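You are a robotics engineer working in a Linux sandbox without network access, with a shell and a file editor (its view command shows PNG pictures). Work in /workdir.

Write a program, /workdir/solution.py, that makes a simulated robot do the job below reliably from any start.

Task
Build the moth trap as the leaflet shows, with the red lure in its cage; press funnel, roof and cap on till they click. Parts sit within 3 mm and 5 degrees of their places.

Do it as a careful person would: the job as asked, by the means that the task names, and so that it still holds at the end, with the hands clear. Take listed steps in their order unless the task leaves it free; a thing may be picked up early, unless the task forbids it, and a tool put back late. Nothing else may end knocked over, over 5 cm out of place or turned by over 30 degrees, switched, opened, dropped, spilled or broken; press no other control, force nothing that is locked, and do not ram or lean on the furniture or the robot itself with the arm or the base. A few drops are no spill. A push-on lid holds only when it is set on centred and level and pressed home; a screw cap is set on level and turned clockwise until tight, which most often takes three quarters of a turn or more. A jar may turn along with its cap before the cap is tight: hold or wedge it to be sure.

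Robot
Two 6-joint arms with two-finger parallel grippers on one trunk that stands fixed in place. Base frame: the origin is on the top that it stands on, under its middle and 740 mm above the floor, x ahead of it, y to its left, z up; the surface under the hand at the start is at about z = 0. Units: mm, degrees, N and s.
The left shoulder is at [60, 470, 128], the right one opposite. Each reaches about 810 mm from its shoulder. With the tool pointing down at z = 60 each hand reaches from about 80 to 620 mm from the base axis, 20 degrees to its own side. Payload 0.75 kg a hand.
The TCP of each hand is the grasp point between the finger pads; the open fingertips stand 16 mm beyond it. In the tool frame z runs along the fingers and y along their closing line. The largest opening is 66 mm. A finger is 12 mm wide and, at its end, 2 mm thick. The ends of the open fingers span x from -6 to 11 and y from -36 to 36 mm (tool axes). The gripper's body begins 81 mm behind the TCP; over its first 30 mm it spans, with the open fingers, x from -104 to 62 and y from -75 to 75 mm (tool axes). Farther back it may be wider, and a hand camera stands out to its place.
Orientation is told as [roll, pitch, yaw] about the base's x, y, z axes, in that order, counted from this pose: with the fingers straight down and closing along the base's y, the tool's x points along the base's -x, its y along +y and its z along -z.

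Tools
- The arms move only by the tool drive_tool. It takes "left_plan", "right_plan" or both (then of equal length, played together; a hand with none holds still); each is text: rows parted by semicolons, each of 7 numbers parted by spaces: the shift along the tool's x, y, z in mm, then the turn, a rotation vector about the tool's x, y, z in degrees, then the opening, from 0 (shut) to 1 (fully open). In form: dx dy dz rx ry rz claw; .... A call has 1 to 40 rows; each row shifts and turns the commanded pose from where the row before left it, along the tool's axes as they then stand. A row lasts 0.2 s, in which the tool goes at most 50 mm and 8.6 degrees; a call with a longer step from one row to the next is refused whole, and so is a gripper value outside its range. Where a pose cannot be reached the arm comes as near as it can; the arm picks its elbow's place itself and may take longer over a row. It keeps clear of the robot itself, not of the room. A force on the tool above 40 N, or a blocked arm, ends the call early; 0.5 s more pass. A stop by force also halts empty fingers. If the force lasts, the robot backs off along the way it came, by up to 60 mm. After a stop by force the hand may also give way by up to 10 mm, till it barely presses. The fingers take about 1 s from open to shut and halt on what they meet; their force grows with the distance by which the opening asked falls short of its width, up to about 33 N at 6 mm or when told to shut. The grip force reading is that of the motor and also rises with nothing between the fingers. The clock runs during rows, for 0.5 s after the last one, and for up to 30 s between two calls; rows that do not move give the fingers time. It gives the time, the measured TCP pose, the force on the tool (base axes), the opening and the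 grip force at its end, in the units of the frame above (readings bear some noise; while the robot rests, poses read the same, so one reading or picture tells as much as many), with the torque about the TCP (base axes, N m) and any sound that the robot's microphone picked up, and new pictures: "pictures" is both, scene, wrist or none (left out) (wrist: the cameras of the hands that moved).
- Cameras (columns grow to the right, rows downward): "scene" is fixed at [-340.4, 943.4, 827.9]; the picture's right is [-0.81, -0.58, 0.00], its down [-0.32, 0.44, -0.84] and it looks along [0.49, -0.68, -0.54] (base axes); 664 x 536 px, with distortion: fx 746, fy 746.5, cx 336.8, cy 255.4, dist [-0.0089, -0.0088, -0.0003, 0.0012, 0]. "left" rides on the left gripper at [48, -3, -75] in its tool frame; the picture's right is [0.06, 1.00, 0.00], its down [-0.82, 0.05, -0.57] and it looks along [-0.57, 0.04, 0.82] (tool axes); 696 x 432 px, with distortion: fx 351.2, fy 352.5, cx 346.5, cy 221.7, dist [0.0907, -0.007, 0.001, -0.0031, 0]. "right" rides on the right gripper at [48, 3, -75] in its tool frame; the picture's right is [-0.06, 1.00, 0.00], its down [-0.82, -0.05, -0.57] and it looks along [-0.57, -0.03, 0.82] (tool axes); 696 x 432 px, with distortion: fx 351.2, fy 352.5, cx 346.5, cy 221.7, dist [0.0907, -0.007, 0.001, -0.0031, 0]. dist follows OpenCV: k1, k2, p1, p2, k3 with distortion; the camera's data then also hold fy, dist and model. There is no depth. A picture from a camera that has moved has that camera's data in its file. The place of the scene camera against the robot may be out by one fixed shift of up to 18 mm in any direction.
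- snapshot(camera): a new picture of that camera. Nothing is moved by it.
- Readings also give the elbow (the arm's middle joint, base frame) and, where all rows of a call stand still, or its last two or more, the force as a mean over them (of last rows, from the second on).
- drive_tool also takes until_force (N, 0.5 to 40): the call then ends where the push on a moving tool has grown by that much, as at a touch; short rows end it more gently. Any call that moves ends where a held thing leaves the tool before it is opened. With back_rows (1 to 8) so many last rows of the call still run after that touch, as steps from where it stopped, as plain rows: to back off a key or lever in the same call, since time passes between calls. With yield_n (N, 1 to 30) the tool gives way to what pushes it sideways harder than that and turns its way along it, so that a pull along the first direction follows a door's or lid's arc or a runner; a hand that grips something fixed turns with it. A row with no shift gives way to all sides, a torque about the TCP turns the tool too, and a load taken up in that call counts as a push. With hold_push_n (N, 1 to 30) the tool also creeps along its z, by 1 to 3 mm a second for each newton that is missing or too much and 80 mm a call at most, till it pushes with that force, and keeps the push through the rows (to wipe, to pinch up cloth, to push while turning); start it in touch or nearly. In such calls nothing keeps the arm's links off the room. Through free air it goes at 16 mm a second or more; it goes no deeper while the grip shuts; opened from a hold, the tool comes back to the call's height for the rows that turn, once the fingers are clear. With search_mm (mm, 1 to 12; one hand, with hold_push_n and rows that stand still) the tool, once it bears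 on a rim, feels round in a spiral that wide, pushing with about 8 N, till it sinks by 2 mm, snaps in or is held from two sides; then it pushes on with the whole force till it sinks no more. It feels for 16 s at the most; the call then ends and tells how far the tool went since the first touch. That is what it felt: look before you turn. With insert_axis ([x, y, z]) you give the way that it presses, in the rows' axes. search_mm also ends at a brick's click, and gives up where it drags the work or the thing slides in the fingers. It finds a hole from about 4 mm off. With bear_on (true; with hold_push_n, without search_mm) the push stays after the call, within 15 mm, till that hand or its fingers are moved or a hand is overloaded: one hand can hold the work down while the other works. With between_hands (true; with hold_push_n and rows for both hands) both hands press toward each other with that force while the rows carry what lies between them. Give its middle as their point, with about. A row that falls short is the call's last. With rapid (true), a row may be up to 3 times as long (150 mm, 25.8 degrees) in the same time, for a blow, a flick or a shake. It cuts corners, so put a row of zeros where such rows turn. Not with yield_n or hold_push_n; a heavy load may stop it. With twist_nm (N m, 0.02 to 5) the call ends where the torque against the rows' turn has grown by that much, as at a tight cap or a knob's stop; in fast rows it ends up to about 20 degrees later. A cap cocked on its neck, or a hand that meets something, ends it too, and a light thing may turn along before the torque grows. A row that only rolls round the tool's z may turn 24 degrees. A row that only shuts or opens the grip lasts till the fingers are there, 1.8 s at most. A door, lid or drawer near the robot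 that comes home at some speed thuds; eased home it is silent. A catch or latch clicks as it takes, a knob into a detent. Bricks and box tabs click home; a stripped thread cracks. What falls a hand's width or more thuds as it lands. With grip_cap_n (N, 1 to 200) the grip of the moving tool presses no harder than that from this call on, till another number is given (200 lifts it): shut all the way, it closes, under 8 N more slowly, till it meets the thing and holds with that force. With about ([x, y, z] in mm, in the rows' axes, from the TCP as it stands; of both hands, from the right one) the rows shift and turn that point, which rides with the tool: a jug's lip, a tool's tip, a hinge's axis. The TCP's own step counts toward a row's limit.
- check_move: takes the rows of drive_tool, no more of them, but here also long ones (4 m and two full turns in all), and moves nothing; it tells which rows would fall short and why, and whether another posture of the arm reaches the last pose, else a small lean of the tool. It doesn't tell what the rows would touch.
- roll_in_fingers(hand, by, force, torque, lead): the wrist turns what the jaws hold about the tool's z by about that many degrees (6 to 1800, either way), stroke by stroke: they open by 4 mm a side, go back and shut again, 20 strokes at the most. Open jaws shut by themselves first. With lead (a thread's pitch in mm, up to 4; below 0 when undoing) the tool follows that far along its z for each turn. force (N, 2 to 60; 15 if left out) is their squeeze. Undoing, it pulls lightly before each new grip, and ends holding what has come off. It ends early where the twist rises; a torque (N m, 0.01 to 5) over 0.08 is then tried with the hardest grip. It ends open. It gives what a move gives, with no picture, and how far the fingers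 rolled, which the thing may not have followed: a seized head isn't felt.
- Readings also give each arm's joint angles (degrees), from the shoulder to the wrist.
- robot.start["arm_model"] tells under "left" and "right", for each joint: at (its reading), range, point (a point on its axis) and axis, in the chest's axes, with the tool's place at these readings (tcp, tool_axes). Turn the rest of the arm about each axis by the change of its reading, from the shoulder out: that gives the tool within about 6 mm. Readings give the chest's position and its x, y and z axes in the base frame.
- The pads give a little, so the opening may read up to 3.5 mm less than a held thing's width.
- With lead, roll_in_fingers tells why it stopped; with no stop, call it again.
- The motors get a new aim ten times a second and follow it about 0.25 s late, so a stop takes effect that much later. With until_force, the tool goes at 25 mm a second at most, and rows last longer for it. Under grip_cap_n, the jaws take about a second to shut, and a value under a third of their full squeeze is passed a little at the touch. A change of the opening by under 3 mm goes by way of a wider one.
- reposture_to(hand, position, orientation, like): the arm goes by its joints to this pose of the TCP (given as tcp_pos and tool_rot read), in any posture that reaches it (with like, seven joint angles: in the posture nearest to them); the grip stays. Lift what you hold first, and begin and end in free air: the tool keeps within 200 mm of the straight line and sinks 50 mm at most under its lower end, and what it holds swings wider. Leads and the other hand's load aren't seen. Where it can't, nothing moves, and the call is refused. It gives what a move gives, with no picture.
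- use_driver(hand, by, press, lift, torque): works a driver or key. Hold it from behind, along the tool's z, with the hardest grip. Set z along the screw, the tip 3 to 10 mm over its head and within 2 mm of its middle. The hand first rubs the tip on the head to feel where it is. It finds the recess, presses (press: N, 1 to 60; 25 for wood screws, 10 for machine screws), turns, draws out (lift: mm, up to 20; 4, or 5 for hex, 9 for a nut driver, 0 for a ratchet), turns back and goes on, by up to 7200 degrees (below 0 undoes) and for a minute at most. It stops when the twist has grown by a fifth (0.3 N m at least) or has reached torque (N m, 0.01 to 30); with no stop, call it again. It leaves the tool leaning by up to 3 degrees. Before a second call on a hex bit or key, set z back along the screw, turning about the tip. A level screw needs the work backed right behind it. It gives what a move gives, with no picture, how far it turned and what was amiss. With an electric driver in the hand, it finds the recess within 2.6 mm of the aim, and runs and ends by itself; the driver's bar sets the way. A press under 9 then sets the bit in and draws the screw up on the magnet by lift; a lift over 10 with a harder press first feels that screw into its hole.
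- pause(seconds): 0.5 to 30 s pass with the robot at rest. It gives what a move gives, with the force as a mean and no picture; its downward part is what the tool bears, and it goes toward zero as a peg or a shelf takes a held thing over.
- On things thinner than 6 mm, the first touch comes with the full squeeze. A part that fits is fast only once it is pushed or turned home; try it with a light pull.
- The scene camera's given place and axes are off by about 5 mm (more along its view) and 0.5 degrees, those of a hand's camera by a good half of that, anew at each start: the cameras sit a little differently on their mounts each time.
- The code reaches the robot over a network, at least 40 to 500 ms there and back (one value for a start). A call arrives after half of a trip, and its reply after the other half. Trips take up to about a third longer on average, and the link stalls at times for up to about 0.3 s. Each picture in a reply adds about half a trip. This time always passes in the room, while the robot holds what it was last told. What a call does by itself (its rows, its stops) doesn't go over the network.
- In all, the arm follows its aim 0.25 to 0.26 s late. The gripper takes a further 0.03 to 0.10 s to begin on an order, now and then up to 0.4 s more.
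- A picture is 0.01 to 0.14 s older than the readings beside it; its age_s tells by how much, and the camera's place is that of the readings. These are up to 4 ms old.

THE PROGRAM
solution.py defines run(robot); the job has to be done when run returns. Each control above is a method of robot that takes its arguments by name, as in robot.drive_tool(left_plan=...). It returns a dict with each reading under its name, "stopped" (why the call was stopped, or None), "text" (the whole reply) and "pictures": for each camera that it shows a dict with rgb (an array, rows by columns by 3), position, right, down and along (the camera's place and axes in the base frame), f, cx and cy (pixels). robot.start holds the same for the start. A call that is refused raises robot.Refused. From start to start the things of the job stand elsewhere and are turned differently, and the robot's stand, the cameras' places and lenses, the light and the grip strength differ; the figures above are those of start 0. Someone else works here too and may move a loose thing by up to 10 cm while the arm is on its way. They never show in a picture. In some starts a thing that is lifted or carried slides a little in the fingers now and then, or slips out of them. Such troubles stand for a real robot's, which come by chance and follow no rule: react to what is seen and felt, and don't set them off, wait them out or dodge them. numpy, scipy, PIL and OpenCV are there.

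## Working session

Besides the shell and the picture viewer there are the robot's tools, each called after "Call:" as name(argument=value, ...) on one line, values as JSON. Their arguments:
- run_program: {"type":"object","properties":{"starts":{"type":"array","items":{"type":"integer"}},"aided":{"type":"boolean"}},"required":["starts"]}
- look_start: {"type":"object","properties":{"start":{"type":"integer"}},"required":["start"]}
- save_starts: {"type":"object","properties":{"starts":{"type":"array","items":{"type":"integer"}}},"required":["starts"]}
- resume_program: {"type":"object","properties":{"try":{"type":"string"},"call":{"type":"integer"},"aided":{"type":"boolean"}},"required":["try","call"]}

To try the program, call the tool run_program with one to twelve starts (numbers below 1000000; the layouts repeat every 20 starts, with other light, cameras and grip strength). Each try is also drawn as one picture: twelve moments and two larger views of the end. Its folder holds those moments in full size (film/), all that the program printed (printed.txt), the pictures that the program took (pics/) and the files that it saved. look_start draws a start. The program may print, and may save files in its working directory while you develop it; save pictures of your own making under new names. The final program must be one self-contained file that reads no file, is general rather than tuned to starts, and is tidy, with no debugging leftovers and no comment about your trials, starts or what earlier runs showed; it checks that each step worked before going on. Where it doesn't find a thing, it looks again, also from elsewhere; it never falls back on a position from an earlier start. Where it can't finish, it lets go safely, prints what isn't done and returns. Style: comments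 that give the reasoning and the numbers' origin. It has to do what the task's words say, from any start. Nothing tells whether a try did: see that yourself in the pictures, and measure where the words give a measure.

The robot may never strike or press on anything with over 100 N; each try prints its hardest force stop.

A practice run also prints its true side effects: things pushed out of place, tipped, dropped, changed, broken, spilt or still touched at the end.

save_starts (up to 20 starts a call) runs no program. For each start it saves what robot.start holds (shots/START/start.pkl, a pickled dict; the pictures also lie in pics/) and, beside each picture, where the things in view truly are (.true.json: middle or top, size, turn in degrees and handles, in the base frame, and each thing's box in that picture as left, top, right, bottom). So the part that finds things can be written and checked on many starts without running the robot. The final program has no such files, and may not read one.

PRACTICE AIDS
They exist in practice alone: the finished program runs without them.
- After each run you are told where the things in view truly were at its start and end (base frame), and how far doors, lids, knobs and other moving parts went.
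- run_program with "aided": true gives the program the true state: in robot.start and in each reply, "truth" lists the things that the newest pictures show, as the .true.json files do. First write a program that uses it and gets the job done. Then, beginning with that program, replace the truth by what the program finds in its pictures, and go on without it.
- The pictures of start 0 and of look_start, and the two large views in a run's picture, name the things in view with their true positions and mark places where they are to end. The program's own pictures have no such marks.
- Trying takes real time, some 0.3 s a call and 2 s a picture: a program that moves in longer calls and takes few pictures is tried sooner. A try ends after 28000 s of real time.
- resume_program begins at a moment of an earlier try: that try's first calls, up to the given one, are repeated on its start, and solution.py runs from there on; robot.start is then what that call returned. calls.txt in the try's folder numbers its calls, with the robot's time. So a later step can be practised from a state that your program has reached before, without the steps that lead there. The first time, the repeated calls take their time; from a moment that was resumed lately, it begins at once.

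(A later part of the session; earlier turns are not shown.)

```bash
cd /workdir && cat dev/src/a_base.py dev/src/b_view.py
```

```text
from collections import namedtuple
from itertools import chain, islice

import cv2
import numpy as np
from scipy.spatial.distance import cdist

SIDES = ("left", "right")
X_AXIS, Y_AXIS, UP = np.eye(3)
ORIGIN = np.eye(4)


# ----------------------------------------------------------------------------
# Poses: 4 x 4 matrices, in mm; angles in degrees
# ----------------------------------------------------------------------------

def rot(vector):
    return cv2.Rodrigues(np.radians(np.asarray(vector, float)))[0]


def rotvec(matrix):
    return np.degrees(cv2.Rodrigues(np.ascontiguousarray(matrix))[0].ravel())


def pose(position=(0, 0, 0), turn=ORIGIN[:3, :3]):
    result = ORIGIN.copy()
    result[:3, :3], result[:3, 3] = turn, position
    return result


def inv(frame):
    return pose(-frame[:3, :3].T @ frame[:3, 3], frame[:3, :3].T)


def apply(frame, points):
    return np.asarray(points, float) @ frame[:3, :3].T + frame[:3, 3]


def nudged(frame, step):
    """The frame shifted by step[:3] and turned by step[3:] about its own origin (outer axes)."""
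    return pose(frame[:3, 3] + step[:3], rot(step[3:]) @ frame[:3, :3])


def between(start, end):
    """The step for which nudged(start, step) is end."""
    return np.r_[end[:3, 3] - start[:3, 3], rotvec(end[:3, :3] @ start[:3, :3].T)]


def raised(frame, height):
    return pose(frame[:3, 3] + height * UP, frame[:3, :3])


def norm(vector):
    return float(np.sqrt(np.dot(vector, vector)))


def wrap(angle, period=360):
    return (angle + period / 2) % period - period / 2


def bearing(vector):
    return float(np.degrees(np.arctan2(vector[1], vector[0])))


def outward(angle):
    return rot(angle * UP)[:, 0]


def tilt(frame):
    return float(np.degrees(np.arccos(np.clip(frame[2, 2], -1, 1))))


def ring(radius, height, count, phase=0.0):
    angle = np.radians(phase) + np.arange(count) * 2 * np.pi / count
    return np.c_[radius * np.cos(angle), radius * np.sin(angle), np.full(count, float(height))]


def grid(*axes):
    return np.stack(np.meshgrid(*axes, indexing="ij"), -1).reshape(-1, len(axes)).astype(float)


# ----------------------------------------------------------------------------
# The parts. All are turned shapes; the figures are measured from close
# pictures, with z = 0 at the foot of the upright part.
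# ----------------------------------------------------------------------------

TABLE, WHITE, YELLOW, GREEN, RED, BLACK, OTHER = range(7)


class Solid:
    """An outline of (radius, z, sharp) corners, spun about an upright axis.

    It runs outward along the underside, up the outside and back over the top.
    Corners marked sharp show as crisp circles in a picture.
    """

    def __init__(self, colour, outline, at=(0, 0, 0)):
        self.colour, self.at = colour, np.array(at, float)
        self.r, self.z, self.sharp = np.array(outline, float).T
        dr, self.dz = np.diff(self.r), np.diff(self.z)
        # The light comes from above: faces that look up are bright, those in a hole are dark.
        self.shade = (-dr - 0.3 * (self.dz < 0) * abs(self.dz)) / np.hypot(dr, self.dz)
        self.dz = np.where(self.dz == 0, 1e-3, self.dz)
        self.slope = dr / self.dz

    def hit(self, eye, rays):
        """Where along each ray the solid is first met, and the shade of that face."""
        eye = eye - self.at
        a0, a1 = self.r[:-1] + self.slope * (eye[2] - self.z[:-1]), self.slope * rays[:, 2:]
        a = (rays[:, :2] ** 2).sum(1)[:, None] - a1 ** 2
        b = (rays[:, :2] @ eye[:2])[:, None] - a0 * a1
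        with np.errstate(all="ignore"):
            root = np.sqrt(b * b - a * (eye[:2] @ eye[:2] - a0 ** 2))
            t = np.stack([(-b - root) / a, (-b + root) / a])
            along = (eye[2] + t * rays[:, 2:] - self.z[:-1]) / self.dz
            t = np.where((along >= 0) & (along <= 1) & (t > 0), t, np.inf).min(0)
        return t.min(1), self.shade[t.argmin(1)]

    def distance(self, points):
        """From the surface; below zero inside."""
        points = points - self.at
        r, z = np.hypot(points[:, :1], points[:, 1:2]) - self.r[:-1], points[:, 2:] - self.z[:-1]
        dr = np.diff(self.r)
        along = np.clip((r * dr + z * self.dz) / (dr ** 2 + self.dz ** 2), 0, 1)
        crossings = ((z / self.dz >= 0) & (z / self.dz < 1) & (r < self.slope * z)).sum(1)
        return np.hypot(r - along * dr, z - along * self.dz).min(1) * (1 - 2 * (crossings % 2))

    def edges(self, eye, spacing):
        """Points and tangents of the sharp circles and of the side contours seen from eye."""
        points, tangents = [np.zeros((0, 3))], [np.zeros((0, 3))]
        for r, z in zip(self.r[self.sharp > 0], self.z[self.sharp > 0]):
            unit = ring(1, 0, int(np.clip(2 * np.pi * r / spacing, 12, 160)))
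            points.append(r * unit + z * UP)
            tangents.append(np.cross(UP, unit))
        eye = eye - self.at
        for r, z, dz, slope in zip(self.r, self.z, self.dz, self.slope):
            cosine = (r + slope * (eye[2] - z)) / max(norm(eye[:2]), 1e-6)
            if dz > 4 and abs(cosine) < 0.97:
                rise = np.linspace(0, dz, int(np.clip(dz / spacing, 2, 30)) + 2)[1:-1, None]
                for sign in (-1, 1):
                    unit = outward(bearing(eye) + sign * np.degrees(np.arccos(cosine)))
                    points.append((r + slope * rise) * unit + (z + rise) * UP)
                    tangents.append(np.tile(slope * unit + UP, (len(rise), 1)))
        return np.vstack(points) + self.at, np.vstack(tangents)


class Shape:
    def __init__(self, *solids):
        self.solids, self.colour = solids, solids[0].colour
        self.radius = solids[0].r.max()
        self.height = max(solid.z.max() for solid in solids)
        self.middle = self.height / 2 * UP
        self.hull = np.vstack([ring(r, z, int(6 + r / 4)) + solid.at for solid in solids
                               for r, z in zip(solid.r, solid.z) if r > 0])
        body = np.vstack([ring(r, z, 10) for r, z in zip(solids[0].r, solids[0].z) if r > 0.6 * self.radius])
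        self.core = body.mean(0) + 0.8 * (body - body.mean(0))      # well inside any outline
        # On its side it lies so that its middle is lowest.
        self.rest_tilts = 0, min(range(80, 91), key=lambda angle: apply(
            self.grounded(rot(angle * Y_AXIS)), self.middle)[2]), 180

    def grounded(self, turn, spot=(0, 0)):
        """The pose with this turn in which it touches the table, its middle over the spot."""
        solid = self.solids[0]
        lowest = min((solid.z * turn[2, 2] - solid.r * norm(turn[2, :2])).min(), (self.hull @ turn[2]).min())
        return pose([*(spot[:2] - (turn @ self.middle)[:2]), -lowest], turn)

    def settled(self, place, spot=None):
        """The pose in which it comes to rest from about this one: standing, lying or upside down."""
        change = min((angle - tilt(place) for angle in self.rest_tilts), key=abs)
        turn = rot(change * outward(bearing(place[:3, 2]) + 90)) @ place[:3, :3]
        return self.grounded(turn, apply(place, self.middle) if spot is None else spot)

    def distance(self, balls):
        """Of the nearest ball. Beyond 25 mm the enclosing cylinder stands in for the shape."""
        beyond = np.maximum(np.c_[np.hypot(balls[:, 0], balls[:, 1]) - self.radius,
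                                  abs(balls[:, 2] - self.height / 2) - self.height / 2], 0)
        away = np.hypot(*beyond.T) - balls[:, 3]
        near = balls[away < 25]
        if not len(near):
            return away.min()
        return min(25, *[(solid.distance(near[:, :3]) - near[:, 3]).min() for solid in self.solids])


POST_CIRCLE = 57.0
POSTS = ring(POST_CIRCLE, 0, 4, 45)
SHAPES = {
    "pot": Shape(Solid(WHITE, [(0, 0, 0), (51.8, 0, 1), (63.5, 93, 0), (65.1, 93, 1), (65.1, 105, 1),
                               (60.7, 105, 1), (49, 3, 0), (0, 3, 0)])),
    "funnel": Shape(Solid(YELLOW, [(16, 0, 0), (58.4, 0, 1), (58.4, 8, 0), (65, 8, 1), (65, 35.5, 1),
                                   (51, 35.5, 1), (16, 0.9, 1), (16, 0, 0)]),
                    *[Solid(YELLOW, [(6, 35.5, 0), (6, 78, 1), (3.2, 78, 0), (3.2, 85, 0),
                                     (2, 86.8, 1), (0, 87.5, 0)], at) for at in POSTS]),
    "roof": Shape(Solid(GREEN, [(12.1, 5.6, 0), (78, 5.6, 1), (78, 12.6, 1), (21, 19.6, 1), (21, 31.7, 1),
                                (15.8, 31.7, 0), (15.8, 40, 1), (12.1, 40, 1), (12.1, 5.6, 0)]),
                  *[Solid(YELLOW, [(4.8, 15.5, 0), (4.8, 16.3, 1), (0, 16.4, 0)], at) for at in POSTS],
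                  *[Solid(GREEN, [(0, 0, 0), (7, 0, 0), (7, 5.6, 0)], at) for at in POSTS]),
    "cap": Shape(Solid(WHITE, [(0, 23, 0), (17.3, 23, 0), (17.3, 0, 1), (20.9, 0, 1), (20.9, 25.5, 1),
                               (0, 25.5, 0)])),
    "cage": Shape(Solid(BLACK, [(0, 0, 0), (9.4, 0, 1), (11.4, 2, 1), (11.4, 40, 0), (15.5, 40, 1),
                                (15.5, 42, 1), (11.4, 42, 0), (11.4, 53, 1), (9.4, 53, 1), (9.4, 2, 0), (0, 2, 0)])),
    "lure": Shape(Solid(RED, [(0, 0, 0), (6.45, 0, 1), (6.45, 21.2, 1), (0, 21.2, 0)])),
}
SMALL = ("cage", "lure", "cap")     # these may topple, and fit between the fingers in any pose


# ----------------------------------------------------------------------------
# The robot. Link lengths and joint ranges are those of robot.start["arm_model"].
# ----------------------------------------------------------------------------

SHOULDER = {"left": np.array([60, 470, 128.0]), "right": np.array([60, -470, 128.0])}
SENSE = {"left": -1, "right": 1}            # the arms' turning joints count in mirrored senses
UPPER_ARM, FOREARM, HAND = np.array([60, 0, 300.0]), 300.0, 200.0
JOINT_RANGE = np.array([[-175, -104, 2, -175, -105, -175], [175, 70, 178, 175, 126, 175]])
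FINGERS_DOWN = np.diag([-1.0, 1, -1])
OPENING = 66.0
TIP = np.array([2.5, 0, 16.0])              # middle of the fingertips, tool frame


def tool_pose(position, heading, lean=0.0):
    """Fingers closing level, leaning from straight down toward the heading; the camera is behind."""
    return pose(position, rot(heading * UP) @ rot(-lean * Y_AXIS) @ FINGERS_DOWN)


def forward(side, joints, stretch=(0, 0)):
    """Elbow, wrist and tool pose at these joint angles."""
    sense = SENSE[side]
    turn = rot(sense * joints[0] * UP) @ rot(joints[1] * Y_AXIS)
    elbow = SHOULDER[side] + turn @ (UPPER_ARM + stretch[0] * UP)
    turn = turn @ rot(joints[2] * Y_AXIS)
    wrist = elbow + (FOREARM + stretch[1]) * turn[:, 2]
    turn = turn @ rot(sense * joints[3] * UP) @ rot(joints[4] * Y_AXIS) @ rot(sense * joints[5] * UP)
    return elbow, wrist, pose(wrist + HAND * turn[:, 2], turn)


def inverse(side, tool):
    """Joint angles for a tool pose (elbow up, wrist bent down), or None beyond the reach."""
    reach = tool[:3, 3] - HAND * tool[:3, 2] - SHOULDER[side]
    upper, span = norm(UPPER_ARM), norm(reach)
    if not 100 < span < upper + FOREARM:
        return None
    waist = bearing(reach)
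    kink = np.degrees(np.arctan2(UPPER_ARM[0], UPPER_ARM[2]))
    bend = np.degrees(np.arccos((span ** 2 - upper ** 2 - FOREARM ** 2) / (2 * upper * FOREARM)))
    lift = np.degrees(np.arccos((span ** 2 + upper ** 2 - FOREARM ** 2) / (2 * upper * span)))
    shoulder = np.degrees(np.arctan2(norm(reach[:2]), reach[2])) - lift - kink
    rest = (rot(waist * UP) @ rot((shoulder + bend + kink) * Y_AXIS)).T @ tool[:3, :3]
    return np.array([SENSE[side] * waist, shoulder, bend + kink, SENSE[side] * bearing(rest[:, 2]),
                     tilt(rest), SENSE[side] * bearing([-rest[2, 0], rest[2, 1]])])


def rod(start, end, radius):
    """A row of balls (x, y, z, radius) that fills a capsule."""
    count = int(norm(np.subtract(end, start)) / radius) + 2
    return np.c_[np.linspace(start, end, count), np.full(count, float(radius))]


def moved(frame, balls):
    return np.c_[apply(frame, balls[:, :3]), balls[:, 3]]


# The gripper's body is the box given for it, and the wrist behind that.
GRIPPER_BODY = np.vstack([
    np.c_[grid(np.linspace(-89, 47, 7), np.linspace(-60, 60, 6), [-96, -125]), np.full(84, 16.0)],
    rod([0, 0, -140], [0, 0, -200], 45)])
# The mast between the arms leans back from its foot; each arm stands on a wide plate.
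MAST = np.vstack([rod([0, 0, 10], [0, 0, 50], 55), rod([0, 0, 70], [-130, 0, 560], 28)])
ARM_FEET = {side: np.vstack([np.c_[ring(75, 0, 12) + at * [1, 1, 0], np.full(12, 32.0)],
                             rod(at * [1, 1, 0.2], at, 65)]) for side, at in SHOULDER.items()}


def finger_balls():
    """One finger, with its pad at y = 0. It is a wedge, 2 mm thick and 11 mm wide at its tip."""
    balls = []
    for back in (2, 7, 14, 24, 37, 53, 72):
        half_thick, half_wide = min(1 + 0.19 * back, 13), 5.5 + 0.3 * back
        balls += [(TIP[0] + x, half_thick, TIP[2] - back, 1.2 * half_thick)
                  for x in np.linspace(-1, 1, 3) * (half_wide - half_thick)]
    return np.array(balls)


FINGER = finger_balls()


def hand_balls(gap):
    """Fingers and body, tool frame."""
    return np.vstack([FINGER + gap / 2 * np.eye(4)[1], (FINGER + gap / 2 * np.eye(4)[1]) * [1, -1, 1, 1],
                      GRIPPER_BODY])


def arm_balls(side, joints, tool, gap):
    """Hand, forearm and upper arm."""
    elbow, wrist, _ = forward(side, joints)
    return [moved(tool, hand_balls(gap)), rod(wrist, elbow, 38), rod(elbow, SHOULDER[side], 42)]


# The leaflet is a sheet of 420 by 300 mm that leans back by 28 degrees from the front edge of its
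# foot. Its frame stands in the middle of that edge, with x pointing back.
LEAFLET_HALF_WIDTH, LEAFLET_TOP, LEAFLET_DEPTH = 210.0, np.array([141, 0, 265.0]), 193.0
LEAFLET_DOUBT = 6.0     # it is measured more coarsely than the parts
LEAFLET_BALLS = np.vstack([rod(along * reach - 200 * Y_AXIS, along * reach + 200 * Y_AXIS, 22)
                           for reach in (LEAFLET_TOP, LEAFLET_DEPTH * X_AXIS)
                           for along in np.linspace(0.06, 0.97, 10)])


def leaflet_distance(points):
    """From the wedge that the sheet and its foot fill, in the leaflet's frame."""
    face = points @ np.cross(LEAFLET_TOP, Y_AXIS) / norm(LEAFLET_TOP)
    beyond = np.c_[np.maximum(face, points[:, 2] - LEAFLET_TOP[2]),
                   abs(points[:, 1]) - LEAFLET_HALF_WIDTH, points[:, 0] - LEAFLET_DEPTH]
    return np.linalg.norm(np.maximum(beyond, 0), axis=1) + np.minimum(beyond.max(1), 0)


# ----------------------------------------------------------------------------
# One picture
# ----------------------------------------------------------------------------

# Corners of one finger (tool frame; y counts outward from the half gap), for masking it.
FINGER_HULL = np.array([(-1.7, -0.2, 16), (6, -0.2, 16), (7.9, 2.6, 16), (13.8, 13.7, -12),
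                        (20, 25, -42), (31, 28, -58), (31, 3, -58), (-11.9, 2.6, -12),
                        (-29, 6, -60), (-29, 28, -60), (20, 28, -68), (20, 3, -68)])
# The three straight edges that outline a fingertip, each running with the finger on one side.
< truncated lines 322-466 >
... (26, 20, 14, 9, 5, 3, 2):
        def to_pixels(points, extra=np.zeros(6)):
            return view.lens(apply(inv(nudged(mount, step + extra)), points))
        pixels, normals = normals_at(to_pixels, points, tangents)
        offsets, _, slope = view.across(pixels, normals, reach)
        miss, found = peaks(-slope.mean(2), offsets)
        jacobian = slopes(lambda extra: (to_pixels(points, extra) * normals).sum(1), 6)
        weighted = jacobian.T * found / (1 + (4 * miss / reach) ** 2) / 0.5 ** 2
        step += np.linalg.solve(weighted @ jacobian + stiffness, weighted @ miss - stiffness @ step)
    return step if (found & (abs(miss) < 0.5)).mean() > 0.8 else None


def trace(view, pixels, places):
    """What the parts, standing at these places, show at the pixels: depth, name, colour, shade."""
    rays = view.rays(pixels)
    depth, shade = np.full(len(rays), np.inf), np.zeros(len(rays))
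    names, colours = np.full(len(rays), "", "U8"), np.full(len(rays), TABLE)
    for name, place in places.items():
        shape, eye = SHAPES[name], apply(inv(place), view.pose[:3, 3])
        local = rays @ place[:3, :3]
        miss = np.linalg.norm(np.cross(shape.middle - eye, local), axis=1) / np.linalg.norm(local, axis=1)
        near = np.flatnonzero(miss < np.hypot(shape.radius, shape.height / 2))
        for solid in shape.solids if len(near) else ():
            t, face = solid.hit(eye, local[near])
            first = t < depth[near]
            index = near[first]
            depth[index], shade[index] = t[first], face[first]
            names[index], colours[index] = name, solid.colour
    return depth, names, colours, shade


def votes(seen, colour):
    """For pixels: 1 with the colour, -1 with another, 0 where it is hidden or unclear."""
    return (seen == colour) - 1.0 * ((seen != colour) & (seen >= 0) & (seen != OTHER))


def likely_places(view, name, rests, count):
    """Of these poses, shifted over the table, the few that best cover the part's colour and no more."""
    shape, found = SHAPES[name], []
    spacing, around = max(shape.radius / 4, 2.5), ring(1, 0, 12)[:, :2]
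    seeds = 2.0 * np.argwhere(view.colours[::2, ::2] == shape.colour)[:, ::-1]
    if not len(seeds):
        return []
    centre = apply(rests[0], shape.core).mean(0)
    spots = view.on_level(seeds, centre[2])
    shows = view.evidence(seeds, shape.colour, view.depth(spots)) >= 0
    spots = spots[shows & (spots[:, 0] > -200) & (spots[:, 0] < 750) & (abs(spots[:, 1]) < 620)]
    spots = spacing * np.unique(np.rint(spots * [1, 1, 0] / spacing), axis=0)
    depth = view.depth(spots + centre[2] * UP)[:, None]
    for rest in rests:
        core = apply(rest, shape.core)
        shifts = spots - core.mean(0) * [1, 1, 0]
        pixels = view.project(core + shifts[:, None])
        middle = pixels.mean(1, keepdims=True)
        band = np.take_along_axis(pixels, (pixels @ around.T).argmax(1)[..., None], 1)
        band = middle + 1.55 * (band - middle) + around
        inner, outer = (votes(view.evidence(at, shape.colour, depth), shape.colour).mean(1)
                        for at in (pixels, band))
        found += [(inner[i] - outer[i], pose(shifts[i]) @ rest)
                  for i in np.flatnonzero((inner > 0.3) & (outer < -0.2))]
    best = []
    for _, place in sorted(found, key=lambda item: -item[0]):
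        if all(norm(place[:3, 3] - other[:3, 3]) > shape.radius or place[:3, 2] @ other[:3, 2] < 0
               for other in best):
            best.append(place)
            if len(best) == count:
                break
    return best


class Match:
    """How well a part at a place agrees with the colours in a picture.

    Inside its outline the pixels should have its colour, and in a band around it they should not.
    """

    def __init__(self, view, name, place, others):
        self.view, self.colour = view, SHAPES[name].colour
        self.depth = view.depth(apply(place, SHAPES[name].middle))
        hull = view.project(apply(place, SHAPES[name].hull))
        hull = hull[hull[:, 0] > -9000]
        self.pixels, self.inside, self.area = np.zeros((0, 2)), np.zeros(0, bool), 1
        if len(hull) < 6:
            return
        band = 0.08 * np.ptp(hull, axis=0).min() + 3
        low = np.maximum(hull.min(0) - band, -0.1 * view.size)
        high = np.minimum(hull.max(0) + band, 1.1 * view.size)
        if (high - low).min() < 6:
            return
        pixels = grid(*np.linspace(low, high, 30).T)
        own = trace(view, pixels, {name: place})[0]
        depth, _, colours, _ = trace(view, pixels, others)
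        self.area = max(np.isfinite(own).sum(), 1)
        useful = np.where(np.isfinite(own), own < depth, colours != self.colour)
        self.pixels, self.inside = pixels[useful], np.isfinite(own)[useful]

    def best_shift(self, reach):
        shift = np.zeros(2)
        while True:
            shifts = shift + reach * grid(*[np.linspace(-1, 1, 9)] * 2)
            own = votes(self.view.evidence(self.pixels + shifts[:, None], self.colour, self.depth), self.colour)
            # Hidden pixels add nothing either way, so a shift is scored by the part's colour that
            # it covers less the other colours that it covers.
            score = own[:, self.inside].sum(1) - 1e-3 * np.linalg.norm(shifts, axis=1)
            shift, reach = shifts[score.argmax()], reach / 3
            if reach < 1.5:
                return shift

    def judge(self):
        """Shares: of the part that shows; of that in its colour; of the band in it; of the band on the table."""
        seen = self.view.evidence(self.pixels, self.colour, self.depth)
        inner, band = seen[self.inside & (seen >= 0)], seen[~self.inside & (seen >= 0)]
        if len(inner) < 12 or len(band) < 8:
            return 0.0, 0.0, 1.0, 0.0
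        return (len(inner) / self.area, (inner == self.colour).sum() / max((inner != OTHER).sum(), 12),
                (band == self.colour).mean(), (band == TABLE).mean())


def slide_to_match(view, name, place, others, spread, reach):
    """Moves the part, in the ways its covariance allows, till it covers its colour best."""
    for _ in range(4):
        match = Match(view, name, place, others)
        if not match.inside.any():
            break
        shift = match.best_shift(reach)
        if norm(shift) < 1.5:
            break
        focus = apply(inv(place), view.pose[:3, 3] + match.depth * view.rays(
            match.pixels[match.inside].mean(0))[0])
        jacobian = slopes(lambda step: view.project(apply(nudged(place, step), focus)), 6)
        gain = spread @ jacobian.T @ np.linalg.inv(jacobian @ spread @ jacobian.T + np.eye(2))
        place, reach = nudged(place, gain @ shift), max(reach / 2, 4)
    return place


def grain_of(view, name, place):
    """The unit for measuring edges, in pixels: one, or 0.6 mm where the part is so near that the
    pixels are finer than its model."""
    return float(np.clip(0.6 * view.focal[0] / norm(apply(place, SHAPES[name].middle) - view.pose[:3, 3]), 1, 2.5))


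def visible_edges(view, name, place, others):
    """The part's edges that should show: points, tangents, colours on either side, change of shade."""
    eye, grain = apply(inv(place), view.pose[:3, 3]), grain_of(view, name, place)
    spacing = 3.5 * grain * norm(eye - SHAPES[name].middle) / view.focal[0]
    sets = [solid.edges(eye, spacing) for solid in SHAPES[name].solids]
    points, tangents = (np.vstack(part) for part in zip(*sets))
    pixels, normals = normals_at(lambda p: view.project(apply(place, p)), points, tangents)
    depth = view.depth(apply(place, points))
    limit = np.inf if SHAPES[name].colour == BLACK else depth + 20
    keep = np.all([view.lookup(view.clutter, pixels + side * normals, 0) >= limit for side in (-3, 3)], 0)
    if keep.sum() < 10:
        return None
    points, tangents, pixels, normals, depth = (a[keep] for a in (points, tangents, pixels, normals, depth))
    offsets = grain * np.array([-2, -0.3, 0.3, 2])[:, None, None]
    met, names, colours, shade = (a.reshape(4, -1) for a in trace(
        view, pixels + offsets * normals, {**others, name: place}))
    outline = colours[1] != colours[2]
    if SHAPES[name].colour == WHITE:    # it doesn't stand out from the leaflet
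        outline &= (view.lookup(view.clutter, pixels, 0) == np.inf) | (colours[1:3] != TABLE).all(0)
    contrast = np.where(colours[1] != colours[2], 0, shade[2] - shade[1])
    keep = ((met[1:3].max(0) > depth - 1.5) & (met[1:3].min(0) > depth - 12) & (names[1:3] == name).any(0)
            & (colours[0] == colours[1]) & (colours[2] == colours[3])
            & (outline | (abs(contrast) > 0.25) & (shade[0] == shade[1]) & (shade[2] == shade[3])))
    return points[keep], tangents[keep], colours[1:3, keep], contrast[keep]


# For a further step from the fitted pose, rows @ step = values + unit noise. Of the model's edge
# points a share was met; support is the number of those met less the number of those missed.
Fit = namedtuple("Fit", "pose rows values share support")


def fit_edges(view, name, place, others, spread):
    """Fits the part to the edges in the picture, held only loosely by the covariance spread.

    Returns a Fit, or None.
    """
    step = np.zeros(7)      # the pose, and how many pixels too fat the outline shows
    stiffness = np.zeros((7, 7))
    stiffness[:6, :6], stiffness[6, 6] = np.linalg.inv(spread), 1 / 0.15 ** 2
    own, grain = SHAPES[name].colour, grain_of(view, name, place)
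    for turn, reach in enumerate((9, 7, 5, 4, 3, 2.5, 2, 2)):
        fitted = nudged(place, step[:6])
        if turn in (0, 4):
            edges = visible_edges(view, name, fitted, others)
            if edges is None or len(edges[0]) < 10:
                return None
            points, tangents, sides, contrast = edges
        pixels, normals = normals_at(lambda p: view.project(apply(fitted, p)), points, tangents)
        offsets, spots, slope = view.across(pixels, grain * normals, reach)
        before, after = (view.lookup(view.colours, spots + side * grain * normals[:, None], OTHER)
                         for side in (-2, 2))
        # An outline must have the part's colour on its own side only; an edge within the part
        # must, while that is upright, grow lighter toward the face that looks up more.
        inward = (sides[1] == own) * 1.0 - (sides[0] == own)
        inner, outer = np.where(inward[:, None] > 0, (after, before), (before, after))
        allowed = np.where(inward[:, None] != 0, ((inner == own) | (inner == OTHER)) & (outer != own),
                           (inner != TABLE) & (outer != TABLE))
        strength = np.where(inward[:, None] != 0, np.linalg.norm(slope, axis=2) / np.sqrt(3),
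                            slope.mean(2) * np.sign(contrast)[:, None] if tilt(place) < 45
                            else abs(slope.mean(2)))
        miss, found = peaks(strength, offsets, allowed)
        miss = miss + inward * step[6]
        jacobian = np.c_[slopes(lambda extra: (view.project(apply(nudged(fitted, extra), points))
                                               * normals).sum(1) / grain, 6), -inward]
        noise = np.where(inward != 0, 0.45, 0.8)
        weighted = jacobian.T * found / (1 + (4 * miss / reach) ** 2) / noise ** 2
        information, pull = weighted @ jacobian, weighted @ miss
        step += np.linalg.solve(information + stiffness, pull - stiffness @ step)
    fat = information[:6, 6] / (information[6, 6] + stiffness[6, 6])
    pull = pull[:6] - fat * (pull[6] - stiffness[6, 6] * step[6])
    weights, axes = np.linalg.eigh(information[:6, :6] - np.outer(fat, information[6, :6]))
    root, axes = np.sqrt(weights[weights > 1e-3]), axes.T[weights > 1e-3]
    met = found & (abs(miss) < 1)
    if met.sum() < 10:
        return None
    return Fit(fitted, root[:, None] * axes, axes @ pull / root, np.average(met, weights=noise ** -2),
               met.sum() - (~met).sum())


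def best_turn(view, name, place):
    """The place with the turn at which the funnel's posts or the roof's dots lie on yellow."""
    if name not in ("funnel", "roof"):
        return place, np.inf
    marks = np.vstack([POSTS + z * UP for z in (range(45, 86, 4) if name == "funnel" else [15])])
    body, scores = SHAPES[name].solids[0], []
    eye = apply(inv(place), view.pose[:3, 3])
    for turn in range(90):
        points = marks @ rot(turn * UP).T
        pixels = view.project(apply(place, points))
        telling = view.lookup(view.clutter, pixels, 0) > view.depth(apply(place, points))
        if name == "funnel":    # posts tell only where they stand out from the body
            telling &= np.isinf(body.hit(eye, points - eye)[0])
        yellow = view.lookup(view.colours, pixels[telling], OTHER) == YELLOW
        scores.append(yellow.sum() - 0.5 * (~yellow).sum() * (name == "funnel"))
    smooth = sum(np.roll(scores, shift) * (4 - abs(shift)) for shift in range(-3, 4)) / 16
    return place @ pose(turn=rot(float(smooth.argmax()) * UP)), smooth.max() / (4 if name == "funnel" else 1)


def find_leaflet(views, places):
    """The leaflet's frame: where its face covers the most paper and the least else."""
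    worths = []
    for view in views:
        worth = np.where(view.colours == TABLE, -1.0, np.where(view.colours == OTHER, -0.7, 1))
        explained = np.isfinite(view.clutter).astype(np.uint8)
        for name, place in places.items():
            outline = view.project(apply(place, SHAPES[name].hull))
            if (outline > -9000).all():
                cv2.fillConvexPoly(explained, cv2.convexHull(outline.astype(np.int32)), 1)
        worths.append(cv2.GaussianBlur(worth * (1 - explained), (0, 0), 4))
    best, score = np.array([425.0, 0, 0]), None     # it stands ahead and faces the robot
    for reach, counts, cells in (([275, 600, 24], (19, 31, 7), 6), ([40, 50, 8], (7, 7, 7), 16),
                                 ([10, 12, 2], (5, 5, 5), 20)):
        across, rise = (grid(range(cells), range(cells)).T + 0.5) / cells
        face = np.outer(2 * across - 1, Y_AXIS) * LEAFLET_HALF_WIDTH + np.outer(rise, LEAFLET_TOP)
        frames = [pose([x, y, 0], rot(turn * UP)) for x, y, turn in
                  best + grid(*[np.linspace(-r, r, count) for r, count in zip(reach, counts)])]
        spots = np.array([apply(frame, face) for frame in frames])
        normals = np.array(frames)[:, :3, :3] @ np.cross(LEAFLET_TOP, Y_AXIS) * 2 * LEAFLET_HALF_WIDTH
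        score = np.zeros(len(frames))
        for view, worth in zip(views, worths):
            facing = np.maximum(((view.pose[:3, 3] - spots) * normals[:, None]).sum(2), 0)
            area = facing / np.maximum(view.depth(spots), 250) ** 3     # of the face, as an angle
            score += (view.lookup(worth, view.project(spots), 0) * area).mean(1)
        frame = frames[score.argmax()]
        best = np.r_[frame[:2, 3], bearing(frame[:3, 0])]
    return frame
```

```bash
cd /workdir && sed -n 1,160p dev/src/b_view.py
```

```text
# ----------------------------------------------------------------------------
# One picture
# ----------------------------------------------------------------------------

# Corners of one finger (tool frame; y counts outward from the half gap), for masking it.
FINGER_HULL = np.array([(-1.7, -0.2, 16), (6, -0.2, 16), (7.9, 2.6, 16), (13.8, 13.7, -12),
                        (20, 25, -42), (31, 28, -58), (31, 3, -58), (-11.9, 2.6, -12),
                        (-29, 6, -60), (-29, 28, -60), (20, 28, -68), (20, 3, -68)])
# The three straight edges that outline a fingertip, each running with the finger on one side.
FINGER_LINES = np.array([[(-2.5, 0, 13.8), (-11.86, 2.61, -12)],
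                         [(13.78, 13.71, -12), (8.35, 3.5, 13.8)],
                         [(4.5, -0.18, 16), (-0.2, -0.19, 16)]])


class View:
    """A picture with its lens, its pixels sorted by colour and what hides the parts in it."""

    def __init__(self, camera, picture):
        self.camera = camera
        self.given = pose(picture["position"], rot(rotvec(
            np.c_[picture["right"], picture["down"], picture["along"]])))
        self.focal = np.array([picture["f"], picture.get("fy", picture["f"])])
        self.centre = np.array([picture["cx"], picture["cy"]])
        self.dist = np.array(picture.get("dist", np.zeros(5)), float)
        self.image = cv2.GaussianBlur(picture["rgb"].astype(np.float32), (0, 0), 0.7)
        self.size = np.array(self.image.shape[1::-1])
        self.pose = self.given
        self.colours = None
        self.clutter = np.full(self.image.shape[:2], np.inf, np.float32)    # depth of robot and leaflet

    def lens(self, points):
        """Pixels of points in the camera's frame; those beside or behind it land far outside."""
        ahead = points[..., 2] > 0.6 * np.hypot(points[..., 0], points[..., 1])
        x, y = np.moveaxis(points[..., :2] / np.where(ahead, points[..., 2], 1e9)[..., None], -1, 0)
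        k1, k2, p1, p2, k3 = self.dist
        r2 = x * x + y * y
        gain = 1 + r2 * (k1 + r2 * (k2 + r2 * k3))
        bent = np.stack([x * gain + 2 * p1 * x * y + p2 * (r2 + 2 * x * x),
                         y * gain + 2 * p2 * x * y + p1 * (r2 + 2 * y * y)], -1)
        return np.where(ahead[..., None], bent * self.focal + self.centre, -9999.0)

    def project(self, points):
        return self.lens(apply(inv(self.pose), points))

    def depth(self, points):
        return (points - self.pose[:3, 3]) @ self.pose[:3, 2]

    def rays(self, pixels):
        """Directions in the base frame, scaled to a depth of one."""
        flat = (np.reshape(pixels, (-1, 1, 2)) - self.centre) / self.focal
        flat = cv2.undistortPoints(flat, np.eye(3), self.dist)[:, 0]
        return np.c_[flat, np.ones(len(flat))] @ self.pose[:3, :3].T

    def on_level(self, pixels, height):
        rays = self.rays(pixels)
        return self.pose[:3, 3] + rays * (height - self.pose[2, 3]) / np.minimum(rays[:, 2:], -1e-3)

    def lookup(self, image, pixels, outside):
        index = np.rint(pixels).astype(int)
        inside = ((index >= 1) & (index < self.size - 1)).all(-1)
        index = np.clip(index, 0, self.size - 1)
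        return np.where(inside, image[index[..., 1], index[..., 0]], outside)

    def evidence(self, pixels, colour, depth):
        """The pixels' colours; -1 where robot or leaflet may hide or mimic a part of this colour."""
        hidden = self.lookup(self.clutter, pixels, 0) < (np.inf if colour in (BLACK, WHITE) else depth + 30)
        return np.where(hidden, -1, self.lookup(self.colours, pixels, 0).astype(int))

    def sort_colours(self, tone):
        """Sorts the pixels by colour and returns the table's tone, which serves as a grey card.

        The scales are logarithms of colour ratios, which shadows leave alone. On the first the
        table scatters by 0.1 and white lies 0.35 below it, but only 0.15 where the table's blue
        shines on it. Where little of the table shows, the camera's last tone stands in.
        """
        red, green, blue = np.moveaxis(np.log(self.image + 4), -1, 0)
        scales = np.stack([blue - red, green - (red + blue) / 2, np.log(self.image.mean(2) + 4)], -1)
        spots = self.project(grid(np.arange(-40, 640, 8), np.arange(-560, 560, 8), [0]))
        spots = spots[self.lookup(self.clutter, spots, 0) == np.inf].astype(int)
        spots = scales[spots[:, 1], spots[:, 0]]
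        spots = spots[(spots[:, 0] > 0.2) & (abs(spots[:, 1]) < 0.15) & (spots[:, 2] > 4.1)]
        if len(spots) > 150:
            tone = np.median(spots, 0)
        bluish, greenish, light = np.moveaxis(scales - tone, -1, 0)
        reddish = red - green + tone[0] / 2 + tone[1] - 0.2
        colours = np.full(bluish.shape, OTHER, np.uint8)
        colours[(bluish > -0.12) & (abs(greenish) < 0.12)] = TABLE
        colours[(bluish < -0.15) & (bluish > -0.7) & (abs(greenish) < 0.1) & (light > -0.5)] = WHITE
        colours[(bluish > -0.75) & (abs(greenish) < 0.2)
                & ((light < -1.05) | (light < -0.5) & (bluish < -0.1))] = BLACK
        colours[(greenish > np.where(light > -0.8, 0.13, 0.2)) & (bluish > -0.6)] = GREEN
        colours[(bluish < -0.9) & (reddish > -0.05)] = YELLOW
        colours[(bluish < -0.75) & (reddish > 0.5)] = RED
        self.colours = colours
        return tone

    def hide_balls(self, balls):
        depth, pixels = self.depth(balls[:, :3]), self.project(balls[:, :3])
        for i in np.argsort(-depth):
            if pixels[i, 0] > -9000 and depth[i] > balls[i, 3] + 10:
                # Toward the picture's edge a ball is drawn out; the margin covers that.
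                size = balls[i, 3] * norm(balls[i, :3] - self.pose[:3, 3]) / depth[i] ** 2
                cv2.circle(self.clutter, tuple(int(v) for v in pixels[i]),
                           int(self.focal[0] * size) + 3, float(depth[i]), -1)

    def hide_fingers(self, mount, gap):
        for sign in (-1, 1):
            corners = apply(inv(mount), (FINGER_HULL + gap / 2 * Y_AXIS) * [1, sign, 1])
            flat = corners[:, :2] / np.maximum(corners[:, 2:], 1)
            outline = cv2.convexHull((flat * self.focal + self.centre).astype(np.int32))
            cv2.fillConvexPoly(self.clutter, outline, 1.0)
            cv2.polylines(self.clutter, [outline], True, 1.0, 11)

    def across(self, pixels, normals, reach):
        """Offsets, in half pixels, along the normals; the pixels there; the colour's slope there."""
        offsets = np.arange(-reach - 1, reach + 1.01, 0.5)
        spots = (pixels[:, None] + offsets[:, None] * normals[:, None]).astype(np.float32)
        values = cv2.remap(self.image, spots[..., 0], spots[..., 1], cv2.INTER_CUBIC)
        return offsets[1:-1], spots[:, 1:-1], values[:, 2:] - values[:, :-2]


def peaks(strength, offsets, allowed=True):
    """For each row the offset of its best peak, between the samples, and whether it has one."""
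    left, mid, right = strength[:, :-2], strength[:, 1:-1], strength[:, 2:]
    fine = offsets[1:-1] + 0.25 * (left - right) / np.minimum(left - 2 * mid + right, -1e-6)
    # Grain makes slopes of 1 to 2 grey levels a pixel. Of two edges the nearer is preferred.
    score = (mid * ((mid >= left) & (mid >= right) & (mid > 3)
                    & np.broadcast_to(allowed, strength.shape)[:, 1:-1])
             * np.exp(-(offsets[1:-1] / offsets[-1]) ** 2))
    best = np.arange(len(score)), score.argmax(1)
    return fine[best], score[best] > 0


def normals_at(to_pixels, points, tangents):
    pixels = to_pixels(points)
    along = to_pixels(points + 0.05 * tangents) - pixels
    along /= np.linalg.norm(along, axis=1)[:, None] + 1e-12
    return pixels, along[:, ::-1] * [1, -1]


def slopes(function, count, step=0.02):
    """The Jacobian of function at zero."""
    base = function(np.zeros(count))
    return np.stack([(function(step * unit) - base) / step for unit in np.eye(count)], -1)


def fit_mount(view, mount, gap):
    """The camera's place on its hand, from the outline of the open fingers; None if unclear."""
    points = np.vstack([np.linspace(*line, count) for line, count in zip(FINGER_LINES, (14, 14, 5))])
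    tangents = np.repeat(FINGER_LINES[:, 1] - FINGER_LINES[:, 0], (14, 14, 5), 0) / 20
    points = np.vstack([(points + gap / 2 * Y_AXIS) * [1, sign, 1] for sign in (1, -1)])
    tangents = np.vstack([tangents * [sign, 1, sign] for sign in (1, -1)])
    step, stiffness = np.zeros(6), np.diag(1 / MOUNT_SPREAD ** 2)
    for reach in (26, 20, 14, 9, 5, 3, 2):
        def to_pixels(points, extra=np.zeros(6)):
            return view.lens(apply(inv(nudged(mount, step + extra)), points))
        pixels, normals = normals_at(to_pixels, points, tangents)
        offsets, _, slope = view.across(pixels, normals, reach)
```

```bash
cd /workdir && cat dev/src/c_world.py
```

```text
# ----------------------------------------------------------------------------
# What is where. One Kalman filter holds the errors of both arms, those of the
# cameras and the parts' poses, so that every picture also calibrates the arm.
# ----------------------------------------------------------------------------

MOUNT_SPREAD = np.array([2.8, 1.5, 2.8, 0.3, 0.3, 0.3])     # as told of the hand cameras
DRIFT_SPREAD = np.array([0.6, 0.6, 0.6, 0.08, 0.08, 0.08])  # what the arm's model leaves over
ARM_SPREAD = np.r_[0.8, 0.8, 1.2, 2, 2, 3,      # zero errors of the joints; 2 to 6 degrees in all
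                   3, 3, 1.5, 0.4, 0.4,         # shift and tilt of the arm's foot
                   1, 1,                        # lengths of the two long links
                   0.3, 0.3,                    # sag of shoulder and elbow, stretched out level
                   DRIFT_SPREAD, MOUNT_SPREAD]
DRIFT, MOUNT = slice(15, 21), slice(21, 27)
SCENE_SPREAD = np.array([12, 12, 12, 0.5, 0.5, 0.5])
ON_TABLE = np.array([1, 1, 0.002, 0.002, 0.002, 1])         # a standing part can only slide and turn
MEASURED = ("seen", "moved")


def spread_of(shift, lean, turn):
    return np.array([shift, shift, shift, lean, lean, turn], float)


def pivoted(spread, lever):
    """The covariance of a pose that shifts by these spreads and turns about a point, lever away."""
    modes = np.diag(spread)
    modes[3:, :3] = np.cross(np.radians(modes[3:, 3:]), lever)
    return modes.T @ modes


def least_error(view, shape, place):
    """Covariance of a fitted pose however many edges there are: model and lens are only so good.

    Distance and lean toward the camera show only in the size and the ellipses of the outline.
    """
    middle = place[:3, :3] @ shape.middle
    sight = place[:3, 3] + middle - view.pose[:3, 3]
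    pixel = norm(sight) / view.focal[0]
    share = (0.15 + 0.3 * pixel) / shape.radius     # the outline's error against its size
    nod = share * np.cross(sight, place[:3, 2]) / norm(sight)
    modes = np.array([[*sight * max(share / 3, 1 / view.focal[0]), 0, 0, 0],
                      [*np.cross(middle, nod), *np.degrees(nod)]])
    return modes.T @ modes + np.diag(spread_of(0.1 + 0.2 * pixel, 8 / shape.radius, 0.15) ** 2)


class World:
    def __init__(self, start):
        self.slots, spreads = {}, []
        for name, spread in [("left", ARM_SPREAD), ("right", ARM_SPREAD), ("scene", SCENE_SPREAD),
                             *[(name, np.ones(6)) for name in SHAPES]]:
            self.slots[name] = len(spreads) + np.arange(len(spread))
            spreads.extend(spread)
        self.state, self.cov = np.zeros(len(spreads)), np.diag(np.square(spreads))
        self.parent, self.origin = {}, {}       # a part rides on a hand, a part or the table (None)
        self.joints, self.read, self.gap = {}, {}, {}
        self.note(start)
        self.given_mount = {side: inv(self.read[side]) @ View(side, start["pictures"][side]).given
                            for side in SIDES}
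        self.mount_known = set()
        self.tone = dict.fromkeys(start["pictures"], np.array([0.42, -0.02, 4.85]))
        self.leaflet = None
        self.lost = set()                       # parts that are no longer where they were last seen

    def note(self, reply):
        """Takes over the readings of a reply."""
        for side in SIDES:
            if side + "_tcp_pos" not in reply:
                continue
            roll, pitch, yaw = reply[side + "_tool_rot"]
            read = pose(reply[side + "_tcp_pos"],
                        rot(yaw * UP) @ rot(pitch * Y_AXIS) @ rot(roll * X_AXIS) @ FINGERS_DOWN)
            # What the model leaves over changes with the posture, over some 200 mm or 50 degrees.
            way = norm(between(self.read.get(side, read), read) * [1, 1, 1, 4, 4, 4])
            keep, slot = np.exp(-(way + 3) / 200), self.slots[side][DRIFT]
            self.state[slot] *= keep
            self.cov[slot] *= keep
            self.cov[:, slot] *= keep
            self.cov[slot, slot] += (1 - keep ** 2) * DRIFT_SPREAD ** 2
            self.read[side], self.gap[side] = read, reply[side + "_finger_gap"]
            self.joints[side] = np.delete(reply[side + "_joint angles"], 2)     # the third is a dummy

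    def true_tool(self, side, read, joints, state):
        error = state[self.slots[side]]
        lever = np.sin(np.radians([joints[1] + 11, joints[1] + joints[2]]))
        bent = joints + error[:6] + np.r_[0, error[13] * lever.mean(), error[14] * lever[1], 0, 0, 0]
        foot = pose(SHOULDER[side])
        foot = nudged(foot, np.r_[error[6:11], 0]) @ inv(foot)
        # The joints read to 0.1 degrees only, so they give just the correction to the finer pose.
        tool = foot @ forward(side, bent, error[11:13])[2] @ inv(forward(side, joints)[2]) @ read
        return nudged(tool, error[DRIFT])

    def reading_for(self, side, tool):
        """What the arm must read for its tool to be truly there."""
        read = tool
        for _ in range(3):
            joints = inverse(side, read)
            joints = self.joints[side] if joints is None else joints
            read = read @ inv(self.true_tool(side, read, joints, self.state)) @ tool
        return read

    def place(self, name, state=None):
        """The true pose of a hand or a part."""
        state = self.state if state is None else state
        if name is None:
            return np.eye(4)
        if name in SIDES:
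            return self.true_tool(name, self.read[name], self.joints[name], state)
        return self.place(self.parent[name], state) @ self.relative(name, state)

    def relative(self, name, state=None):
        """The pose of a part on what carries it."""
        return nudged(self.origin[name], (self.state if state is None else state)[self.slots[name]])

    def mount(self, side, state):
        return nudged(self.given_mount[side], state[self.slots[side][MOUNT]])

    def camera(self, view, state):
        if view.camera == "scene":
            return nudged(view.given, state[self.slots["scene"]])
        return self.place(view.camera, state) @ self.mount(view.camera, state)

    def chain(self, name):
        """The part and all that carries it."""
        return [name] + (self.chain(self.parent[name]) if self.parent.get(name) else [])

    def stack(self, name):
        """All the parts that ride on this hand or part, and the part itself."""
        return [other for other in self.parent if name in self.chain(other)]

    def places(self, without=None):
        return {name: self.place(name) for name in self.parent if name != without}

    def jacobian(self, function, names):
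        """Of a function of the state that depends on these hands, cameras and parts only."""
        index = np.unique(np.concatenate([self.slots[name] for name in names]))
        result = slopes(lambda step: function(self.state + np.bincount(index, step, len(self.state))),
                        len(index))
        full = np.zeros((len(result), len(self.state)))
        full[:, index] = result
        return full

    def put(self, name, parent, relative, spread):
        """Forgets what was known of a part and starts afresh."""
        slot = self.slots[name]
        self.parent[name], self.origin[name] = parent, relative
        self.state[slot] = self.cov[slot] = self.cov[:, slot] = 0
        self.loosen(name, spread)

    def loosen(self, name, spread):
        """Allows for a part having shifted; in a hand it turns about the pads."""
        slot, parent = self.slots[name], self.parent[name]
        lever = self.relative(name)[:3, 3] - TIP / 2 if parent in SIDES else np.zeros(3)
        self.cov[np.ix_(slot, slot)] += pivoted(spread * (1 if parent else ON_TABLE), lever)

    def forget(self, name):
        for other in self.stack(name):
            del self.parent[other]
        self.lost.discard(name)

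    def doubt(self, name, base):
        """The standard error, across the level, of where one hand or part is against another."""
        jacobian = self.jacobian(lambda state: (self.place(name, state) - self.place(base, state))[:2, 3],
                                 self.chain(name) + self.chain(base))
        return np.sqrt(np.linalg.eigvalsh(jacobian @ self.cov @ jacobian.T)[-1])

    def correct(self, jacobian, innovation, noise):
        gain = self.cov @ jacobian.T @ np.linalg.inv(jacobian @ self.cov @ jacobian.T + noise)
        self.state = self.state + gain @ innovation
        self.cov = self.cov - gain @ jacobian @ self.cov
        self.cov = (self.cov + self.cov.T) / 2

    def open_view(self, camera, picture):
        view = View(camera, picture)
        if camera in SIDES and camera not in self.mount_known and self.gap[camera] > 60:
            step = fit_mount(view, self.given_mount[camera], self.gap[camera])
            if step is not None:
                slot = self.slots[camera][MOUNT]
                self.correct(np.eye(len(self.state))[slot], step - self.state[slot],
                             np.diag(spread_of(0.4, 0.2, 0.2) ** 2))
                self.mount_known.add(camera)
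        view.pose = self.camera(view, self.state)
        balls = [link for side in SIDES if side != camera
                 for link in arm_balls(side, self.joints[side], self.place(side), self.gap[side])]
        if self.leaflet is not None:
            balls.append(moved(self.leaflet, LEAFLET_BALLS))
        view.hide_balls(np.vstack([MAST, *ARM_FEET.values(), *balls]))
        if camera in SIDES:
            view.hide_fingers(self.mount(camera, self.state), self.gap[camera])
        self.tone[camera] = view.sort_colours(self.tone[camera])
        return view

    def see(self, camera, picture):
        """Takes in a picture. Its verdicts tell which parts were seen, had moved or were gone."""
        view = self.open_view(camera, picture)
        view.verdicts = {}
        for name in SHAPES:     # the large ones first: they tell most about the camera's pose
            if name in self.parent:
                view.verdicts[name] = self.track(view, name)
        for name in SHAPES:
            root, verdict = self.chain(name)[-1], view.verdicts.get(name)
            if root in SIDES or self.shows(view.verdicts, root):
                self.lost.discard(root)
                continue
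            if verdict == "gone":
                self.lost.add(root)
            # A large part may have been moved far and still cover much of its old place.
            wanted = name not in self.parent or root in self.lost or name not in SMALL and verdict != "hidden"
            if wanted and self.search(view, name):
                view.verdicts[name] = "moved"
                self.lost.discard(root)
        return view

    def shows(self, verdicts, root):
        """Whether this part, or one that rides on it, was measured."""
        return any(verdicts.get(name) in MEASURED for name in self.stack(root))

    def track(self, view, name):
        """Measures a part near where it is thought to be.

        It is "seen" there or has "moved"; where its edges can't be measured, its colour tells
        whether it is "there" or "gone". None means that the picture doesn't tell, though the place
        is not "hidden".
        """
        shape, expected, others = SHAPES[name], self.place(name), self.places(name)
        shown, agrees, spills, _ = Match(view, name, expected, others).judge()
        if shown < 0.1:
            return "hidden"
        by_colour = ("gone" if shown > 0.4 and agrees < 0.55 else
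                     "there" if shown > 0.3 and agrees > 0.85 and spills < 0.15 else None)
        names = [view.camera] + self.chain(name)

        def apparent(state):    # a wrong camera pose looks like a displaced part
            return view.pose @ inv(self.camera(view, state)) @ self.place(name, state)

        jacobian = self.jacobian(lambda state: between(expected, apparent(state)), names)
        spread = jacobian @ self.cov @ jacobian.T
        # The fit must be free to show a part that was pushed or has slid in the fingers.
        slack = spread_of(4, 3, 3) if self.parent[name] else spread_of(15, 1, 3) * ON_TABLE
        spread = 4 * spread + np.diag(slack ** 2 + 0.3 ** 2)
        scale = view.focal[0] / norm(apply(expected, shape.middle) - view.pose[:3, 3])
        reach = np.clip(scale * np.sqrt(np.linalg.eigvalsh(spread[:3, :3])[-1]), 5, 60)
        start = slide_to_match(view, name, expected, others, spread, reach)
        shown, agrees, spills, _ = Match(view, name, start, others).judge()
        if agrees < 0.6 or spills > 0.4:
            return by_colour
        fit = fit_edges(view, name, start, others, spread)
        if fit is None or fit.share < 0.5:
            return by_colour
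        fitted, rows, values = fit[:3]
        noise = np.eye(len(rows)) + rows @ least_error(view, shape, fitted) @ rows.T
        innovation = values - rows @ between(fitted, expected)

        def surprise():
            return innovation @ np.linalg.solve(
                rows @ jacobian @ self.cov @ jacobian.T @ rows.T + noise, innovation)

        verdict = "seen"
        view.notes = getattr(view, 'notes', []) + [(name, round(shown, 2), round(agrees, 2), round(spills, 2), round(fit[3], 2), round(surprise(), 1))]  # DEV
        if surprise() > 30:     # far beyond chance for six degrees of freedom
            if shown < 0.3 or fit.share < 0.65:
                return None
            verdict = "moved"
            # No more is forgotten than it takes to explain the picture.
            for size in (1, 2, 4, 8, 15):
                if surprise() > 10:
                    self.loosen(name if self.chain(name)[-1] in SIDES else self.chain(name)[-1],
                                spread_of(size, size, size))
        self.correct(rows @ jacobian, innovation, noise)
        view.pose = self.camera(view, self.state)
        return verdict

    def search(self, view, name):
        """Looks for a part anywhere on the table. One that was lost may also have toppled."""
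        shape, root = SHAPES[name], self.chain(name)[-1]
        on_root = inv(self.place(root)) @ self.place(name) if root != name else ORIGIN
        others = {other: place for other, place in self.places().items()
                  if self.chain(other)[-1] not in {root, *self.lost}}
        places = likely_places(view, name, [raised(ORIGIN, on_root[2, 3])], 3)
        if name in self.lost and name in SMALL:
            places += likely_places(view, name, [shape.grounded(rot(turn * UP) @ rot(
                shape.rest_tilts[1] * Y_AXIS)) for turn in range(0, 360, 20)], 4)
            if name != "lure":      # its two ends are alike
                places += likely_places(view, name, [shape.grounded(rot(180 * Y_AXIS))], 2)
        if name in self.parent and root not in self.lost:   # others move things by 10 cm at most
            places = [place for place in places if norm((place - self.place(name))[:2, 3]) < 130]
        best, best_support = None, 0
        spread = np.diag((spread_of(30, 1, 8) * ON_TABLE) ** 2)
        for place in places:
            reach = 0.4 * shape.radius * view.focal[0] / view.depth(place[:3, 3])
            place, marks = best_turn(view, name, slide_to_match(view, name, place, others, spread, reach))
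            fit = fit_edges(view, name, place, others, spread + np.eye(6))
            if fit is None or fit.share < 0.6 or marks < 1.2:
                continue
            shown, agrees, spills, table = Match(view, name, fit.pose, others).judge()
            if shown > 0.4 and agrees > 0.8 and spills < 0.25 and table > 0.55 and fit.support > best_support:
                best, best_support = shape.settled(fit.pose) if root == name else place, fit.support
        if best is None:
            return False
        before = dict(self.parent), dict(self.origin), self.state.copy(), self.cov.copy()
        self.put(root, None, best @ inv(on_root), spread_of(25, 1, 8))
        if self.track(view, name) in MEASURED:
            return True
        self.parent, self.origin, self.state, self.cov = before
        return False
```

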